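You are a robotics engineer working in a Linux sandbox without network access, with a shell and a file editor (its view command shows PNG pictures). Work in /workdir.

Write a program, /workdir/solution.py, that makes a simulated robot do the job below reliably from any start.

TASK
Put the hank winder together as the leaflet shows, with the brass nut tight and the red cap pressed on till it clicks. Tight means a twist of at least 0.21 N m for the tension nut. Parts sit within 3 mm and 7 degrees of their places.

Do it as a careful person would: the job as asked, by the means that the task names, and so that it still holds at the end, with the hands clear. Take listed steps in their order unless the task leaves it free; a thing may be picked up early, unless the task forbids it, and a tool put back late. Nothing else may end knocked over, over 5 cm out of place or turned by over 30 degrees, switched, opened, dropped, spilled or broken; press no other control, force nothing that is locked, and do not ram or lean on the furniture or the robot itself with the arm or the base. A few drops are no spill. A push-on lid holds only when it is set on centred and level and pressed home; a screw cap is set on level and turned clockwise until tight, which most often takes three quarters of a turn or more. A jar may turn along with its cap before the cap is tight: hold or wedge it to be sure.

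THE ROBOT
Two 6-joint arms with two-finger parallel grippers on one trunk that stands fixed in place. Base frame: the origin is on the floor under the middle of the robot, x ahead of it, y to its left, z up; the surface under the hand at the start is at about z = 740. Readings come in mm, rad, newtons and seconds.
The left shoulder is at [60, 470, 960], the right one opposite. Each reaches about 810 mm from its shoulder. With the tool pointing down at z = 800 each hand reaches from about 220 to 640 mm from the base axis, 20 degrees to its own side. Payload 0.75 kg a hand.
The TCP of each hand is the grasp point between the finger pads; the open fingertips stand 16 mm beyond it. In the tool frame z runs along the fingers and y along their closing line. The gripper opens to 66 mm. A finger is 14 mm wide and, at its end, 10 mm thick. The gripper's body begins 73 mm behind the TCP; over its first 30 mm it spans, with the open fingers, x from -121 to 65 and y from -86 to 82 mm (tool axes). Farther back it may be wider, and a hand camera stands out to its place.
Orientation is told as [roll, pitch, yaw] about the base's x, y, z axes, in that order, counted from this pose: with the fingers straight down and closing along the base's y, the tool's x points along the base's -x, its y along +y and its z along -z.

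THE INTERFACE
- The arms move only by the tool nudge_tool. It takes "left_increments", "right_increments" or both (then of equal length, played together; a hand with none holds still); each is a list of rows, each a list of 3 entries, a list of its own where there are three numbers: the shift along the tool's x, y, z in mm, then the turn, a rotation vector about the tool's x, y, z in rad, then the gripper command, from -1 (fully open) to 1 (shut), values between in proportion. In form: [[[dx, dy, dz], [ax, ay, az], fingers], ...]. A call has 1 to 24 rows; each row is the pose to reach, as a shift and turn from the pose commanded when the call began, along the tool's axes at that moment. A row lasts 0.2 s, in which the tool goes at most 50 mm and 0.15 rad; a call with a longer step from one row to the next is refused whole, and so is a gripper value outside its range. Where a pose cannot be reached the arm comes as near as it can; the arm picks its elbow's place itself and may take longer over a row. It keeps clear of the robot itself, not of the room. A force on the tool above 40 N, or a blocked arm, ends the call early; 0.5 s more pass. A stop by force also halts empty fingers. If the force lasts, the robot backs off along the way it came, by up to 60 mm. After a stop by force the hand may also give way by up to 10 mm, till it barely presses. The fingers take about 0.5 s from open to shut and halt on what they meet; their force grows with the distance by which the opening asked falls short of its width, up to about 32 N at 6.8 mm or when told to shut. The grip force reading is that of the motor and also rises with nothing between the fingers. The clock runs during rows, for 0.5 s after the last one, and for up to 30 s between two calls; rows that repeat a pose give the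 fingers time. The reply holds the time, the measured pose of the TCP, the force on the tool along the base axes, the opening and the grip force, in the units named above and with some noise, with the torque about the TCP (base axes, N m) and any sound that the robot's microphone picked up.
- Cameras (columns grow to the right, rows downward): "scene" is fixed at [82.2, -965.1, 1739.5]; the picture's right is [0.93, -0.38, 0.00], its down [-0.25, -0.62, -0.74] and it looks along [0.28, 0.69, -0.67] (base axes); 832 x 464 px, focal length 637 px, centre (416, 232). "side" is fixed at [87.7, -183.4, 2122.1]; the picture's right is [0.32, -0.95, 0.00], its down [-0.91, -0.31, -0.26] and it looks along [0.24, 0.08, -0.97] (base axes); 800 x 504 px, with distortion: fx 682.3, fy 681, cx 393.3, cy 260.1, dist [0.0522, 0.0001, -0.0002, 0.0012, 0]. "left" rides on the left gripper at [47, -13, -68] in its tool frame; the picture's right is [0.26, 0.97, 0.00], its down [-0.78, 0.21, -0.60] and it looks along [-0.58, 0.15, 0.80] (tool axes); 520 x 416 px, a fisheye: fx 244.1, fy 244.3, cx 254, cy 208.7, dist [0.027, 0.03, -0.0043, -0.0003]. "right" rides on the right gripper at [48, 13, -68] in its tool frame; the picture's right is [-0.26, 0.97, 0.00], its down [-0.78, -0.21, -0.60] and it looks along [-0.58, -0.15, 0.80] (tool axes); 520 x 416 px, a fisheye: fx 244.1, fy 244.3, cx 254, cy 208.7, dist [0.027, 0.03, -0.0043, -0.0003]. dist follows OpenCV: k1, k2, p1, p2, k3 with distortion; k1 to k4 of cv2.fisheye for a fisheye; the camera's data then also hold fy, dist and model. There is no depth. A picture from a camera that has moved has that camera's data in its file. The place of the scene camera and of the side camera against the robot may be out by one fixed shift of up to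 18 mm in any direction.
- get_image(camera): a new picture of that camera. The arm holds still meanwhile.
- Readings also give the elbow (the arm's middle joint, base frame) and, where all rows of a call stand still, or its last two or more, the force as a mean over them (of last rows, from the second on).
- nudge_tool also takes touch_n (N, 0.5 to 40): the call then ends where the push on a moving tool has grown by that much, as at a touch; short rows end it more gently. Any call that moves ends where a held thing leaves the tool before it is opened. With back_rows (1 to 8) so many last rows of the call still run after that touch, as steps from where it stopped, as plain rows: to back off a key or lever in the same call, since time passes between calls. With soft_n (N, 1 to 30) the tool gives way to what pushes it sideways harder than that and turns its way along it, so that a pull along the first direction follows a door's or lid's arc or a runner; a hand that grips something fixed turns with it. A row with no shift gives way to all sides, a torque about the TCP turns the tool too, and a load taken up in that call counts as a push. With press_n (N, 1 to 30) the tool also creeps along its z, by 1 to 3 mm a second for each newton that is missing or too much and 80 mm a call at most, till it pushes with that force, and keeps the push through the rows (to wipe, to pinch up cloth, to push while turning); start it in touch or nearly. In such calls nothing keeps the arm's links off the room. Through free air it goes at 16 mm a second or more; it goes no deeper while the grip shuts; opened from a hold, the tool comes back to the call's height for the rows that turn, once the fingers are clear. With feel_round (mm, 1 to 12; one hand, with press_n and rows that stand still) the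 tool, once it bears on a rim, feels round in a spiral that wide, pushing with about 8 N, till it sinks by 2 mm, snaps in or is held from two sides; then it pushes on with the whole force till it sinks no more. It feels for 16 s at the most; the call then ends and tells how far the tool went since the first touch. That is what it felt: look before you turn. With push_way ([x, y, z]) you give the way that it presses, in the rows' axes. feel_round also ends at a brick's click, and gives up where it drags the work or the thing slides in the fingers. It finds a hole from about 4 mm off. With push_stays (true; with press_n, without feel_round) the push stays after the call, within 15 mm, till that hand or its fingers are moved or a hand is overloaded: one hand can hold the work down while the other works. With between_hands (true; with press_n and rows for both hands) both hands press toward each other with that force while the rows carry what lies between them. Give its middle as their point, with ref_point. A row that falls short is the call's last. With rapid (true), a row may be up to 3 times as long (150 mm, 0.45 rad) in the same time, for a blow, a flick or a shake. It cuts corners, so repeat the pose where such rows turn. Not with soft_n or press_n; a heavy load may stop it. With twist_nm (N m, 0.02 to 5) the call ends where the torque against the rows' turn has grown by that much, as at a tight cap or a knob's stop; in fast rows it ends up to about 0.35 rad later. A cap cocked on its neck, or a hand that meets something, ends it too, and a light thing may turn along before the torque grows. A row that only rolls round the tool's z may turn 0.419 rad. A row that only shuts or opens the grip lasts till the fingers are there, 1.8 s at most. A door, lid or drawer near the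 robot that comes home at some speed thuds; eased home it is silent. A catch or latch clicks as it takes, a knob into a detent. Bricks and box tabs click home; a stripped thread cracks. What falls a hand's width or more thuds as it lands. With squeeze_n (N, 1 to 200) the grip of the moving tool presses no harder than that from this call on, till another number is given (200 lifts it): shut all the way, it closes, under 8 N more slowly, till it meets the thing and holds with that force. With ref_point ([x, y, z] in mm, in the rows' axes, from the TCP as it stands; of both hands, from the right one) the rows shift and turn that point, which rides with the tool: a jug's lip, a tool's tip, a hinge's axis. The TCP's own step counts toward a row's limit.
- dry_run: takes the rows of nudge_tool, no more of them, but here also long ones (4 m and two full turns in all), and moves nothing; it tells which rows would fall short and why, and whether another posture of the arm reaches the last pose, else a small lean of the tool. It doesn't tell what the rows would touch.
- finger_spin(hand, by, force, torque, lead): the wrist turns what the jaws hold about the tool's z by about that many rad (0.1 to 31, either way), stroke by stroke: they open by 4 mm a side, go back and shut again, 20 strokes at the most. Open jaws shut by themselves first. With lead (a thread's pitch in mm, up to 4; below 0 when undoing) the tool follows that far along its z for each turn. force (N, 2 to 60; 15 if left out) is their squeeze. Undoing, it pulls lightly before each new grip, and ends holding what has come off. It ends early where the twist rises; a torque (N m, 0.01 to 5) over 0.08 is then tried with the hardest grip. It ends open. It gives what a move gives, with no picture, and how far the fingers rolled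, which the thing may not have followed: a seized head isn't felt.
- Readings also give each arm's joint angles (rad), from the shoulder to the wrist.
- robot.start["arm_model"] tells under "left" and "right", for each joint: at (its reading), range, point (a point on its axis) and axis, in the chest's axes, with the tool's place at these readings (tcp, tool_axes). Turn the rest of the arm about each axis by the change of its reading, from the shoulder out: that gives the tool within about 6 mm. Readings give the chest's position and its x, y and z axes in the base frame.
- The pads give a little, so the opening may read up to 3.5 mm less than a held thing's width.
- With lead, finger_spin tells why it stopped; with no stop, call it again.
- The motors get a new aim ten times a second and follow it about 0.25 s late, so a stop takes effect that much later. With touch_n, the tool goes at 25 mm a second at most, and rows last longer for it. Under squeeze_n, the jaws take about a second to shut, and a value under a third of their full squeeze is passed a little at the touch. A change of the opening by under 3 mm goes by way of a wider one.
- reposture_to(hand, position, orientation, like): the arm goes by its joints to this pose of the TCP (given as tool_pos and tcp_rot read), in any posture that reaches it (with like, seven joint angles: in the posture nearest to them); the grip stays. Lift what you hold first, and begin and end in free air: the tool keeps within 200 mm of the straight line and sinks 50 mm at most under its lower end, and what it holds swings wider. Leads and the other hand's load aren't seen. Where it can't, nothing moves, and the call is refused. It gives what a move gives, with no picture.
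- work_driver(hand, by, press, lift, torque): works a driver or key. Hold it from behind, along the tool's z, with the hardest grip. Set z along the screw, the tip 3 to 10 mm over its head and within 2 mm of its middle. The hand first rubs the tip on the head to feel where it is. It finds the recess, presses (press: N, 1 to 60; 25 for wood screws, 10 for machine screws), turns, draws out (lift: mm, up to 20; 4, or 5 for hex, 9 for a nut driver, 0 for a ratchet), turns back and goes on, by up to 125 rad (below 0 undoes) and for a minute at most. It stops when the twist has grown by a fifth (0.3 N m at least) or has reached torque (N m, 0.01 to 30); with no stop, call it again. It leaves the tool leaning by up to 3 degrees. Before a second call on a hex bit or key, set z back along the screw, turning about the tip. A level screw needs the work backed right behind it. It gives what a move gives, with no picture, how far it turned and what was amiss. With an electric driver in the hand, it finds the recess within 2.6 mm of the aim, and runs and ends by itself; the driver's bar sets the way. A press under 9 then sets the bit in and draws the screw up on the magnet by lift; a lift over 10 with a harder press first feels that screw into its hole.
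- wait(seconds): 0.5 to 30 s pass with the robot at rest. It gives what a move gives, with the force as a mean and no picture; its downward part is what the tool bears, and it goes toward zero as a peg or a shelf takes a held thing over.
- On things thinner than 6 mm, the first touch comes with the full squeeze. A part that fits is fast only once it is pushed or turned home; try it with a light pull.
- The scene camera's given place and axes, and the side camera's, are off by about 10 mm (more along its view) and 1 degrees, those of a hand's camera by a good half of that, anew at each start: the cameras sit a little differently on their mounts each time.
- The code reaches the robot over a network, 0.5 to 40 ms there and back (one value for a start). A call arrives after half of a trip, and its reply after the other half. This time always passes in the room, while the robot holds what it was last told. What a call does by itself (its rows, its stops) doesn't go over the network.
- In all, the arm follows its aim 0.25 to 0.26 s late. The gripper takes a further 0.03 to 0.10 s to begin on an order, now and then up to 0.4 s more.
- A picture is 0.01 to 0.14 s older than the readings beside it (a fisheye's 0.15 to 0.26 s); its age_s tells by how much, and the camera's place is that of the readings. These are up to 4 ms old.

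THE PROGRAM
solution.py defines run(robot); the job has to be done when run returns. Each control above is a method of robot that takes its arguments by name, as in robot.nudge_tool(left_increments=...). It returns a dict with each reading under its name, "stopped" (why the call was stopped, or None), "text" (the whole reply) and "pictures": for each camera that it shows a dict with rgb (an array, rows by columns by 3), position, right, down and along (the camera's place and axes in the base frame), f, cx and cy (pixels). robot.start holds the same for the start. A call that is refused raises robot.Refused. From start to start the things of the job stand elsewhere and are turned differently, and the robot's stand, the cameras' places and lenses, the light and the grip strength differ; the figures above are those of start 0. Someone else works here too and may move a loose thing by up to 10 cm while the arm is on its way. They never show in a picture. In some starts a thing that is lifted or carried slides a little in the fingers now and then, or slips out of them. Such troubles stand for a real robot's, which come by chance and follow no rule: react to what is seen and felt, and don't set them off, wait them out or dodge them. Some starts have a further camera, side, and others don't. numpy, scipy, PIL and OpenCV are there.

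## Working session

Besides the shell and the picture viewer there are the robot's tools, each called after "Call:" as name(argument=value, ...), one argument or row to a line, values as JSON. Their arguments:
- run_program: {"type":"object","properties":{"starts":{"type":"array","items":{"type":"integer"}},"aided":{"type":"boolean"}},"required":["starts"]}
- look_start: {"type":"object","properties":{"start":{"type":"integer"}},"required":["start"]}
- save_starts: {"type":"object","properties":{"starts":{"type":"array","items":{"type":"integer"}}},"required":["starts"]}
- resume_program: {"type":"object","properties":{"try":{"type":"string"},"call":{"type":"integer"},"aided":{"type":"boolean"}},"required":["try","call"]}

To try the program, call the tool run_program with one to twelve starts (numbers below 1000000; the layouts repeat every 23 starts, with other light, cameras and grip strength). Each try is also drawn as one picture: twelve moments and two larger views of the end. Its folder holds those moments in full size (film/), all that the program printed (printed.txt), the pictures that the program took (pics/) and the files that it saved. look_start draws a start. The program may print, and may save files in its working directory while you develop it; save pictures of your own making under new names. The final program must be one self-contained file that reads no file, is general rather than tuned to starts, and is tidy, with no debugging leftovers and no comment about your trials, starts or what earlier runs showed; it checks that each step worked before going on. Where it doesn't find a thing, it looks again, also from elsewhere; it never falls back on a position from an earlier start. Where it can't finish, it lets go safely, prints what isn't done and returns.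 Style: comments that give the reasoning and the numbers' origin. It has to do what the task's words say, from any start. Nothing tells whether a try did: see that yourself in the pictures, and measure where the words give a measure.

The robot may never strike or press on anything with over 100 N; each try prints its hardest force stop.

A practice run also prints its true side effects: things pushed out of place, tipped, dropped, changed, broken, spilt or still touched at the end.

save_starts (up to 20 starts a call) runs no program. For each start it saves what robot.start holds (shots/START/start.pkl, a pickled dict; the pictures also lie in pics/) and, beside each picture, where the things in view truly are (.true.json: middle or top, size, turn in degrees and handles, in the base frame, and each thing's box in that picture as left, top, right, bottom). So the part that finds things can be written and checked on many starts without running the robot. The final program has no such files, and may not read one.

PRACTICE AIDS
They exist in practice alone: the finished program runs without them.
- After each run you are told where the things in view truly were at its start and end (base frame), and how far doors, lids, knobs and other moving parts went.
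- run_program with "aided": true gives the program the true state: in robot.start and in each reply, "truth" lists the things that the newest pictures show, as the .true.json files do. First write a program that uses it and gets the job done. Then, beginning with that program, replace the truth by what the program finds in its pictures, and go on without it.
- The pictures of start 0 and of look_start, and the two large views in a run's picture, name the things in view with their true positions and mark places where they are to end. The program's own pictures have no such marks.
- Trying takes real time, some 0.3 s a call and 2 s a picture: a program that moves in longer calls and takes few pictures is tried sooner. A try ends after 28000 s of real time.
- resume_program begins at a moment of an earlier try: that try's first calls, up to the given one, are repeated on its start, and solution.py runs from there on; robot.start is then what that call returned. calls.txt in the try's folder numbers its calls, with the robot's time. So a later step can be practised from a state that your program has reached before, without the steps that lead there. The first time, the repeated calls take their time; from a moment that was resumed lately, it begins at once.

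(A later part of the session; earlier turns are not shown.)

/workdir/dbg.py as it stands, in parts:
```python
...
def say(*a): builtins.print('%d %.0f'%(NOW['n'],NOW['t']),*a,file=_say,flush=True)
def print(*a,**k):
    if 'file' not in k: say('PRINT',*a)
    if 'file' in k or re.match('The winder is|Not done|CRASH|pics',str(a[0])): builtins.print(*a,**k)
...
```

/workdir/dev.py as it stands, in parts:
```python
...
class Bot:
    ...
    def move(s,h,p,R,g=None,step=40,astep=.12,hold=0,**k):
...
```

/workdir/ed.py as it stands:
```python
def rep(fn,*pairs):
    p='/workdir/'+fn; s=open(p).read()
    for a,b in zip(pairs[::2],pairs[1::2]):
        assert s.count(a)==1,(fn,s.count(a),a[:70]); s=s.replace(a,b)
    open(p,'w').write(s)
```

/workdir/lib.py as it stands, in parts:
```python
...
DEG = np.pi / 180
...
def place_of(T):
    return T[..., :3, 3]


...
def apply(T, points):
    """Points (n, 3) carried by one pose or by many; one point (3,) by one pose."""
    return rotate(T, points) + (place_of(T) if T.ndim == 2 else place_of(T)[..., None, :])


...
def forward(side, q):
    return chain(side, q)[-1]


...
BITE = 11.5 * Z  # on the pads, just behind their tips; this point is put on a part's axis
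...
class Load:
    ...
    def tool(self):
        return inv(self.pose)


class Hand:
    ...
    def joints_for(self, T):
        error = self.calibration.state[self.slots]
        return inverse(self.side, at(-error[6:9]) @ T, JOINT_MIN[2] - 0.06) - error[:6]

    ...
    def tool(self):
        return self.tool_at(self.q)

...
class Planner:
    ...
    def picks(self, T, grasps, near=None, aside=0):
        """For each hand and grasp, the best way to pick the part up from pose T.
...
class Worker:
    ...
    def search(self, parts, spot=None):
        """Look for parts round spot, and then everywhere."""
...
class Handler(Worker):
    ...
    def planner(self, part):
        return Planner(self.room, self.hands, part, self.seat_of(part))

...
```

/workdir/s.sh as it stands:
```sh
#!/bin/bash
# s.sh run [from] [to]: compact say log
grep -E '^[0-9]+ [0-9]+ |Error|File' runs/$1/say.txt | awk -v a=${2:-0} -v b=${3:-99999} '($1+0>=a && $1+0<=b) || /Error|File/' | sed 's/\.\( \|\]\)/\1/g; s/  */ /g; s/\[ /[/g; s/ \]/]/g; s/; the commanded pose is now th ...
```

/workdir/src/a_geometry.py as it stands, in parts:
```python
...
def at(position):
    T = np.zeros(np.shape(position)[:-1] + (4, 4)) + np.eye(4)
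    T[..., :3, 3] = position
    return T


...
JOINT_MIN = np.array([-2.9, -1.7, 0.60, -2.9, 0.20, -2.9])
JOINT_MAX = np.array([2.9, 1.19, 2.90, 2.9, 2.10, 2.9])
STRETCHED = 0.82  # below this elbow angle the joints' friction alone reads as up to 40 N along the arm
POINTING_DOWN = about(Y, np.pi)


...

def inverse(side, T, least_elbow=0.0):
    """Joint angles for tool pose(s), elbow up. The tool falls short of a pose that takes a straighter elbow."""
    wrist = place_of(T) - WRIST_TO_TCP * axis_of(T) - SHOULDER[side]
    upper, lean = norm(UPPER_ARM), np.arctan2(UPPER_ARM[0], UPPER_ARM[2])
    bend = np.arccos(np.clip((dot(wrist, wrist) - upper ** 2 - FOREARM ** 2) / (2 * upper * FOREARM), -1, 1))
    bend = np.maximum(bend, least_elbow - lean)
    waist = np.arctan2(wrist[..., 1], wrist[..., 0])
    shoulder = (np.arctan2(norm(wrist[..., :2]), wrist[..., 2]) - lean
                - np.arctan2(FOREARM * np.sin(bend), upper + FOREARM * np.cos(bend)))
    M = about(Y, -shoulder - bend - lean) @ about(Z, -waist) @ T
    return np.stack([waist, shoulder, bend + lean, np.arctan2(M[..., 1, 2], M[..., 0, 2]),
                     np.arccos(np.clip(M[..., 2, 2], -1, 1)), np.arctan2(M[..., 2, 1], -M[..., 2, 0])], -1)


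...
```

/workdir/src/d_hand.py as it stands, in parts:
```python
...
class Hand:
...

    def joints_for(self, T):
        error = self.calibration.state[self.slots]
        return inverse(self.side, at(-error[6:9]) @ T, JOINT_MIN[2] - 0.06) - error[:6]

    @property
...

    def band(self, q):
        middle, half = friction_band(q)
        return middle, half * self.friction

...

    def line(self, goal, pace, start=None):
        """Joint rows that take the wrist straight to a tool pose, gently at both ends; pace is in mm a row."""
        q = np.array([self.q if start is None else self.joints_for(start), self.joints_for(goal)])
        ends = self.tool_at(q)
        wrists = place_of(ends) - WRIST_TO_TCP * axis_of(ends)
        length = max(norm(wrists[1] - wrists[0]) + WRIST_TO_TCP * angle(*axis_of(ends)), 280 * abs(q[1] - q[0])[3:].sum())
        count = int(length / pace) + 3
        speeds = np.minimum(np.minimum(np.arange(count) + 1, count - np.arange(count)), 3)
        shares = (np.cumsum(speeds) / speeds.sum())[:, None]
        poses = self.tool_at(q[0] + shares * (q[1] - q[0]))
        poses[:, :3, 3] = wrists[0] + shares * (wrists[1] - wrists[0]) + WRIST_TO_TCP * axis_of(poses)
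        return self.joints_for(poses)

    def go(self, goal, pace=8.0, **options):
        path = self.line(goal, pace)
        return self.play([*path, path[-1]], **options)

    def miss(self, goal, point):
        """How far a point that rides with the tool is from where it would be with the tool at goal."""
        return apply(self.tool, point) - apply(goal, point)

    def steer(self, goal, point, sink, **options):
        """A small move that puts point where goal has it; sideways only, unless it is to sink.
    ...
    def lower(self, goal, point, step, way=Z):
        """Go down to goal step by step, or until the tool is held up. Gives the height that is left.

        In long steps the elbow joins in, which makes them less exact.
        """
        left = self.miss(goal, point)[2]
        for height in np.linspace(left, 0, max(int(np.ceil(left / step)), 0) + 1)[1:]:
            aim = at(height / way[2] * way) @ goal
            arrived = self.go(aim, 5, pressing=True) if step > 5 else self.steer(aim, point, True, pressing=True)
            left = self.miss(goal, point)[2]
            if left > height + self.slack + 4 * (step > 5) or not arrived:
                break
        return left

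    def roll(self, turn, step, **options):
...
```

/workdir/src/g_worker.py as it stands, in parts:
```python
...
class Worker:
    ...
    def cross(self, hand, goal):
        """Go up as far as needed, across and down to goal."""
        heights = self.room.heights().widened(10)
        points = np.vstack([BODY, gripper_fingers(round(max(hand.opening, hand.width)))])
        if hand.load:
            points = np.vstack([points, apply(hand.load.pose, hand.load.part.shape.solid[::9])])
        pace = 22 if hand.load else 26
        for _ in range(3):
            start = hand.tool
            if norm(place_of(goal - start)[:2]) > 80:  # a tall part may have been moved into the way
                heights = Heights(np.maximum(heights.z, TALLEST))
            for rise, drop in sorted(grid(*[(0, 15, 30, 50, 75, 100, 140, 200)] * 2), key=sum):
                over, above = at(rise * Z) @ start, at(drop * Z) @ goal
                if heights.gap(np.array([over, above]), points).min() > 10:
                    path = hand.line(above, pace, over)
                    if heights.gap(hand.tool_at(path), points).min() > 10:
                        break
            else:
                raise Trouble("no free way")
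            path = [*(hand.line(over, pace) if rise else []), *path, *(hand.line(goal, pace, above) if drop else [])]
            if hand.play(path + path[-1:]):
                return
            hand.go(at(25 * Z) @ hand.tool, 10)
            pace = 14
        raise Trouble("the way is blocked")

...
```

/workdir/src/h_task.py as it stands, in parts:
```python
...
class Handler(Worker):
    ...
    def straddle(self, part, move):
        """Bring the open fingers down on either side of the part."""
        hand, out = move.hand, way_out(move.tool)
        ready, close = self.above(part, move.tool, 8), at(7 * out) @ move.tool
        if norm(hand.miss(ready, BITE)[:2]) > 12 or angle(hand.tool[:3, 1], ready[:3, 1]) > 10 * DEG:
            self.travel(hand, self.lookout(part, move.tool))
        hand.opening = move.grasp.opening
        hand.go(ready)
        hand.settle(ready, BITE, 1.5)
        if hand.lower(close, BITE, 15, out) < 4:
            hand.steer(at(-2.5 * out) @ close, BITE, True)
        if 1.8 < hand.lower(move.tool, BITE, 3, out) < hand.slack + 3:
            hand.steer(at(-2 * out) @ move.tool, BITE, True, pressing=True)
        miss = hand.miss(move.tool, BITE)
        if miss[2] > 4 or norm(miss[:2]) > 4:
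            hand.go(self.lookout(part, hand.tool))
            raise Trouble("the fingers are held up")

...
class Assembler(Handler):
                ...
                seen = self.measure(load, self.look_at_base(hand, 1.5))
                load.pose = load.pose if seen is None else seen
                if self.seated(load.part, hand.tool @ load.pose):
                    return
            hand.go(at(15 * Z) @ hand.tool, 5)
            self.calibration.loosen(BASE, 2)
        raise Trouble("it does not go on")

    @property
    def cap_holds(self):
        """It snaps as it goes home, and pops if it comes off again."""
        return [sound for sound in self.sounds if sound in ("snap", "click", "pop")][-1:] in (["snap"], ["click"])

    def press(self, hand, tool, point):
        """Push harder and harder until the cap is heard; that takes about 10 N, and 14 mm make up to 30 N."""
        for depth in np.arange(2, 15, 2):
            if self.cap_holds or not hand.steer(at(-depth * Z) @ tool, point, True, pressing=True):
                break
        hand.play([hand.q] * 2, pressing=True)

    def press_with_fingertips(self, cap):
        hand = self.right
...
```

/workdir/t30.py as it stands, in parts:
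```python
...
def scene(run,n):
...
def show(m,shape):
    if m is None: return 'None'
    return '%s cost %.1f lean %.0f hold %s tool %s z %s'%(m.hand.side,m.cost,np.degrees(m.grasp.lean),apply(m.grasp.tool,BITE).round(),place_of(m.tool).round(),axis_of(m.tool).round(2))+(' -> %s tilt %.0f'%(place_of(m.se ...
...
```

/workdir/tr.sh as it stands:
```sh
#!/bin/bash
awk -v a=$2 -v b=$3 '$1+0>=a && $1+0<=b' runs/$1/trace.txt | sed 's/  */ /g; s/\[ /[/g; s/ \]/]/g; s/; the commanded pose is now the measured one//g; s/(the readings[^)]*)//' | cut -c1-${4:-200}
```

```bash
cd /workdir; cat > t38.py <<'E'
from mc import *
for run,n,i,side,lean,z,read in (('023_start45',74,8,'left',45,23,(346.2,14,781.2)),('023_start54',27,1,'left',-35,20,(649.4,92.2,784.4))):
    job,V=scene(run,n); p=job.room.parts[i]; h=getattr(job,side); pl=job.planner(p)
    for m in pl.picks(p.pose,pl.grasps):
        if m.hand is h and round(m.grasp.lean/DEG)==lean and abs(apply(m.grasp.tool,BITE)[2]-z)<1:
            q=h.joints_for(m.tool); print(run,show(m,p.shape),q,'goal as read',place_of(forward(side,q)),'read',read, 'closing',m.tool[:3,1])
E
python t38.py; ./tr.sh 023_start45 677 685 130; ./tr.sh 023_start54 174 182 130; grep 'fr \[' runs/023_start45/say.txt | tail -2 | cut -c1-100
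```

```text
023_start45 left cost 2.1 lean 45 hold [ 0.  0. 23.] tool [341.   8. 769.] z [ 0.61  0.35 -0.71] [-1.27  1.07  1.    0.79  1.41 -2.12] goal as read [345.36  16.48 773.29] read (346.2, 14, 781.2) closing [-0.49  0.87  0.  ]
023_start54 left cost 0.8 lean -35 hold [ 0.  0. 20.] tool [645. 105. 770.] z [ 0.47 -0.33 -0.82] [-0.56  1.12  0.81 -0.02  0.56  0.07] goal as read [648.45  95.05 771.91] read (649.4, 92.2, 784.4) closing [0.57 0.82 0.  ]
677 1151.9 l 6 [333.2 4.8 795.2] F [0.3 -5.5 4.8] w 34.7 q [1.27 1. 1. -0.68 1.4 2.06] 
678 1153.2 l 4 [331.7 10.3 795.4] F [8.8 -26.2 -9.] w 34.7 q [1.27 0.99 1.03 -0.68 1.4 2.06] 
679 1154.2 l 2 [328.6 11.2 790.7] F [3.3 -8.7 2.5] w 34.7 q [1.28 0.99 1.04 -0.68 1.39 2.06] 
680 1155.1 l 2 [331. 10. 790.7] F [-3.9 10. 4.4] w 34.7 q [1.27 0.99 1.04 -0.69 1.38 2.07] 
681 1156.8 l 6 [332.1 6.8 779.7] F [-6.3 21.9 5.9] w 34.7 q [1.27 1.02 1.01 -0.69 1.38 2.07] 
682 1157.7 l 2 [331.6 7.6 777.1] F [-5. 15.5 5.5] w 34.7 q [1.27 1.03 1.01 -0.69 1.38 2.08] 
683 1158.6 l 2 [332.2 7.9 776.7] F [1.4 -5.4 4.8] w 34.7 q [1.27 1.03 1.01 -0.69 1.38 2.08] 
684 1159.6 l 2 [331.8 9.5 771.3] F [-6.6 21.8 7.5] w 34.7 q [1.27 1.04 1.01 -0.69 1.38 2.08] 
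685 1160.7 l 3 {'squeeze_n': 200} [331.3 8.8 770.8] F [-7.3 23.4 5.5] w 14.4 q [1.27 1.04 1.01 -0.68 1.38 2.08] 
174 360.6 l 5 [648.5 92.7 807.4] F [8. -5.6 3.6] w 65.9 q [0.6 1.06 0.81 -0.17 0.61 -2.88] 
175 361.6 l 2 [646.4 95.6 800.8] F [-18.5 12.7 3.2] w 65.9 q [0.6 1.06 0.83 -0.18 0.61 -2.89] 
176 362.5 l 2 [647.4 90.9 802.1] F [3.7 -1. 3.] w 65.9 q [0.6 1.06 0.83 -0.18 0.59 -2.88] 
177 363.5 l 2 [646.7 94.6 797.7] F [8.2 -5.7 1.4] w 65.9 q [0.6 1.06 0.84 -0.18 0.59 -2.88] 
178 364.4 l 2 [646.9 93.3 799.3] F [-24.7 18.4 2.8] w 65.9 q [0.6 1.06 0.84 -0.18 0.59 -2.88] 
179 366.2 l 6 [648.5 91.5 789.] F [-14.4 10.8 5.] w 65.9 q [0.6 1.1 0.79 -0.18 0.61 -2.88] 
180 367.9 l 6 [647.8 91.8 777.6] F [-4. 2.2 5.] w 65.9 q [0.6 1.12 0.79 -0.18 0.59 -2.88] 
181 368.9 l 2 [646.3 93.5 771.8] F [-21.5 14.7 5.4] w 65.9 q [0.6 1.13 0.79 -0.18 0.6 -2.88] 
182 370.2 l 3 {'squeeze_n': 200} [647.3 94.5 771.5] F [-3.5 2.7 4.] w 54.3 q [0.6 1.14 0.78 -0.19 0.61 -2.87] 
733 1242  enter True calls 11 fr [1.1 1.1 0.6 1.5 0.9 1.1]
803 1356  enter True calls 9 fr [1.  1.1 0.9 1.8 0.9 1.4]
```

```bash
cd /workdir; python - <<'E'
import glob,re,collections
H=collections.defaultdict(list)
for f in glob.glob('runs/023_*/say.txt')+glob.glob('runs/019_*/say.txt'):
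    for l in open(f):
        m=re.search(r'lower (\w+) ([\d.]+) from \[(.*?)\] to \[(.*?)\] F (-?\d+)',l)
        if m:
            left=float(m[4].split()[2]); H[m[1],m[2],'blocked' if left>4 else 'lag' if left>2 else 'ok'].append(int(m[5]))
for k in sorted(H): print(k,sorted(collections.Counter(H[k]).items()))
E
```

```text
('drag', '3', 'blocked') [(8, 1), (9, 1)]
('enter', '2.5', 'blocked') [(-1, 1), (4, 1), (5, 2), (6, 2), (7, 4), (8, 4), (9, 7), (10, 8), (11, 5), (12, 5), (14, 1)]
('enter', '2.5', 'lag') [(2, 1), (3, 1), (4, 8), (5, 9), (6, 9), (7, 1), (8, 2), (9, 1), (10, 1)]
('enter', '2.5', 'ok') [(-9, 1), (-6, 2), (-2, 1), (0, 2), (1, 4), (2, 18), (3, 27), (4, 49), (5, 50), (6, 35), (7, 12), (8, 1), (10, 2), (11, 2), (13, 1)]
('insert', '12', 'blocked') [(-2, 1), (9, 1), (11, 1)]
('insert', '12', 'lag') [(-2, 1), (3, 1), (5, 2), (6, 4), (7, 2), (8, 1)]
('insert', '12', 'ok') [(-4, 1), (-2, 1), (3, 1), (4, 16), (5, 40), (6, 30), (7, 15), (8, 1)]
('insert', '3', 'blocked') [(11, 1)]
('insert', '3', 'lag') [(8, 5), (9, 3), (10, 4), (11, 1), (12, 5), (13, 3)]
('insert', '3', 'ok') [(0, 1), (2, 8), (3, 9), (4, 29), (5, 51), (6, 63), (7, 21), (8, 17), (9, 7), (10, 5), (11, 1), (12, 1), (14, 1)]
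('press_with_fingertips', '3', 'lag') [(11, 1)]
('press_with_fingertips', '3', 'ok') [(8, 2), (10, 1)]
('set_down', '2.5', 'blocked') [(3, 1)]
('set_down', '2.5', 'lag') [(2, 1), (3, 3), (4, 5), (5, 7), (6, 5), (7, 8), (8, 9), (9, 3), (10, 2), (12, 1)]
('set_down', '2.5', 'ok') [(-8, 1), (-7, 1), (-6, 3), (1, 1), (2, 1), (3, 16), (4, 28), (5, 20), (6, 28), (7, 8), (8, 4), (9, 2), (10, 2)]
```

```bash
cd /workdir; python - <<'E'
from ed import rep
rep('src/d_hand.py',
'''    def joints_for(self, T):
        error = self.calibration.state[self.slots]
        return inverse(self.side, at(-error[6:9]) @ T, JOINT_MIN[2] - 0.06) - error[:6]
''','''    def joints_for(self, T, least_elbow=STRAIGHTEST):
        error = self.calibration.state[self.slots]
        return inverse(self.side, at(-error[6:9]) @ T, least_elbow + error[2]) - error[:6]
''',
'''    def band(self, q):''','''    @property
    def bearing(self):
        """Whether something pushes the tool up; on a free way down, the joints' friction reads as about 5 N."""
        return self.reading[self.side + "_ft_force"][2] > 5.5

    def band(self, q):''',
'''    def line(self, goal, pace, start=None):''','''    def line(self, goal, pace, start=None, least_elbow=STRAIGHTEST):''',
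'''        return self.joints_for(poses)
''','''        return self.joints_for(poses, least_elbow)
''',
'''        left = self.miss(goal, point)[2]
        for height in np.linspace(left, 0, max(int(np.ceil(left / step)), 0) + 1)[1:]:
            aim = at(height / way[2] * way) @ goal
            arrived = self.go(aim, 5, pressing=True) if step > 5 else self.steer(aim, point, True, pressing=True)
            left = self.miss(goal, point)[2]
            if left > height + self.slack + 4 * (step > 5) or not arrived:
                break
        return left
''','''        left, long = self.miss(goal, point)[2], step > 5
        for height in [*np.linspace(left, 0, max(int(np.ceil(left / step)), 0) + 1)[1:], -2]:
            if height < 0 and (long or left < 1.8 or self.bearing and left > 3):
                break  # the step beyond the goal is only for a shoulder that still sticks
            aim = at(height / way[2] * way) @ goal
            arrived = self.go(aim, 5, pressing=True) if long else self.steer(aim, point, True, pressing=True)
            left = self.miss(goal, point)[2]
            if left > height + self.slack * (1 if self.bearing else 2) + 4 * long or not arrived:
                break
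        return left
''')
rep('src/a_geometry.py','''STRETCHED = 0.82  # below this elbow angle the joints' friction alone reads as up to 40 N along the arm
''','''STRETCHED = 0.82  # below this elbow angle the joints' friction alone reads as up to 40 N along the arm
STRAIGHTEST = 0.54  # the elbow is never told to go beyond this, whatever pose is asked for
''','def inverse(side, T, least_elbow=0.0):','def inverse(side, T, least_elbow=0.0):')
rep('src/g_worker.py','''            start = hand.tool
''','''            # Rising at the rim of its reach, the arm draws in rather than stretch any more.
            start, elbow = hand.tool, min(STRETCHED, hand.q[2], hand.joints_for(goal)[2])
''','path = hand.line(above, pace, over)','path = hand.line(above, pace, over, elbow)',
'''            path = [*(hand.line(over, pace) if rise else []), *path, *(hand.line(goal, pace, above) if drop else [])]
''','''            path = [*(hand.line(over, pace, None, elbow) if rise else []), *path,
                    *(hand.line(goal, pace, above, elbow) if drop else [])]
''')
rep('src/h_task.py','''        if 1.8 < hand.lower(move.tool, BITE, 3, out) < hand.slack + 3:
            hand.steer(at(-2 * out) @ move.tool, BITE, True, pressing=True)
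''','''        hand.lower(move.tool, BITE, 3, out)
''')
E
grep -n "bearing and left" src/d_hand.py
```

```text
200:            if height < 0 and (long or left < 1.8 or self.bearing and left > 3):
```

```bash
cd /workdir; python - <<'E'
from ed import rep
rep('src/d_hand.py','left < 1.8 or self.bearing and left > 3)','left < 1.8 or self.bearing)')
E
grep -n "joints_for=\|class FakeHand" off.py; ./s.sh 023_start44 565 635 150; ./tr.sh 023_start44 586 622 110 | awk 'NR<14'
```

```text
8:class FakeHand:
10:    tool_at=Hand.tool_at; joints_for=Hand.joints_for
568 1027 lower insert 12 from [0 0 42.3] to [0.4 -0.2 -0.6] F 5
571 1030 lower insert 3 from [-0.3 0.2 4.4] to [0.1 -0.2 0] F 6
573 1031 inhand 73 [-0.3 0.2 0.3] tilt -0.6 err [1.2 1.3 -0.3]
573 1031 held 73 [1.2 1.3 -0.3] 
578 1038 SEEN bush 74 
593 1071 lower drag 3 from [-0.5 0.6 12.2] to [1.5 -0.5 5.4] F 8
598 1090 DRAG True
605 1103 search 78 ['winding arm [635.9 184.8 748.5] tilt 0']
617 1130 lower drag 3 from [-0.5 0.7 11.2] to [0.7 0 5] F 9
622 1146 DRAG True
629 1158 search 81 ['winding arm [654.9 165 748.3] tilt 0']
633 1167 MOVE 81 winding arm [655 165 748.4] tilt 0 l lean -35 z 11 cost 8.8 relay tilt 0
586 1063.4 l 3 {'squeeze_n': 10} [639.4 115.3 795.5] F [-20.8 12.8 2.7] w 0.3 q [0.5 1.03 0.88 0.25 0.66 -0.46
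587 1065.1 l 6 [637.7 114.8 786.] F [1.4 -0.9 5.2] w 0.3 q [0.5 1.04 0.9 0.28 0.63 -0.49] 
588 1066.1 l 2 [636.5 116.9 778.2] F [-0.1 -1.4 5.7] w 0.3 q [0.5 1.06 0.9 0.27 0.63 -0.49] 
589 1067.0 l 2 [637. 116.3 775.4] F [-2.4 2.4 4.7] w 0.3 q [0.5 1.06 0.9 0.27 0.62 -0.48] 
590 1067.9 l 2 [637.1 116.3 773.2] F [2.4 -2.5 5.] w 0.3 q [0.5 1.06 0.9 0.27 0.62 -0.49] 
591 1068.9 l 2 [637.1 116.4 771.2] F [-4. 2.5 6.6] w 0.3 q [0.5 1.07 0.9 0.27 0.61 -0.49] 
592 1069.8 l 2 [637.6 116.1 771.1] F [-7. 3.7 7.7] w 0.3 q [0.5 1.07 0.9 0.28 0.61 -0.49] 
593 1070.7 l 2 [638.3 115.8 771.3] F [-3.3 1.2 8.2] w 0.3 q [0.5 1.07 0.9 0.28 0.6 -0.49] 
594 1076.1 l 24 [630. 169.1 770.7] F [23. -10.8 -7.9] w 0.3 q [0.42 0.95 1.16 0.44 0.5 -0.7] 
595 1081.5 l 24 [624.8 230.4 771.1] F [20.7 -7.3 -8.] w 0.3 q [0.33 0.85 1.35 0.59 0.44 -0.9] 
596 1085.2 l 16 [622.5 271.2 771.2] F [17.5 -3.9 -8.4] w 0.3 q [0.26 0.81 1.44 0.66 0.41 -1.01] 
597 1088.0 l 11 [622.5 270.7 802.2] F [16.7 -3.6 -10.1] w 0.3 q [0.26 0.74 1.45 0.59 0.46 -0.93] 
598 1089.5 l 3 [621.5 271.4 801.4] F [10.6 -3.4 -9.] w 66.0 q [0.26 0.74 1.45 0.58 0.46 -0.92] 
```

```bash
cd /workdir; ls; wc -l src/*; ls runs | tail -20; cat build.py
```

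```text
__pycache__
bak
build.py
calv.py
colstat.py
crop.py
dbg.py
dev.py
e.sh
ed.py
exp1.py
exp2.py
exp3.py
exp4.py
exp5.py
exp6.py
exp_common.py
fr.py
ident1.py
ident2.py
ident3.py
ih.py
kin.py
lay.py
lib.py
mc.py
mem.log
mem.sh
mont.py
off.py
pics
reg.py
resume.py
runs
s.sh
shots
solution.py
src
st.py
st2.py
start0
t.py
t10.py
t11.py
t12.py
t13.py
t14.py
t15.py
t16.py
t17.py
t18.py
t19.py
t2.py
t20.py
t21.py
t22.py
t23.py
t24.py
t25.py
t26.py
t27.py
t28.py
t3.py
t30.py
t31.py
t32.py
t33.py
t34.py
t35.py
t36.py
t37.py
t38.py
t4.py
t5.py
t6.py
t7.py
t8.py
t9.py
tab.py
tr.sh
v
vis.py
   180 src/a_geometry.py
   322 src/b_camera.py
   318 src/c_parts.py
   227 src/d_hand.py
   268 src/e_room.py
   237 src/f_plan.py
   179 src/g_worker.py
   536 src/h_task.py
  2267 total
019_start29
019_start30
019_start31
019_start33
019_start37
020_start21
021_start21
022_start21
023_start44
023_start45
023_start46
023_start48
023_start49
023_start50
023_start51
023_start54
023_start55
023_start56
023_start58
023_start60
import sys,glob
# build.py [extra.py]: concatenates src/*.py (+ an experiment that overrides run) into solution.py; lib.py is the plain one
parts=[open(f).read().strip('\n') for f in sorted(glob.glob('/workdir/src/*.py'))]
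core='\n\n\n'.join(parts)+'\n'
open('/workdir/lib.py','w').write(core)
open('/workdir/solution.py','w').write(core+''.join('\n\n'+open(f).read() for f in sys.argv[1:]))
```

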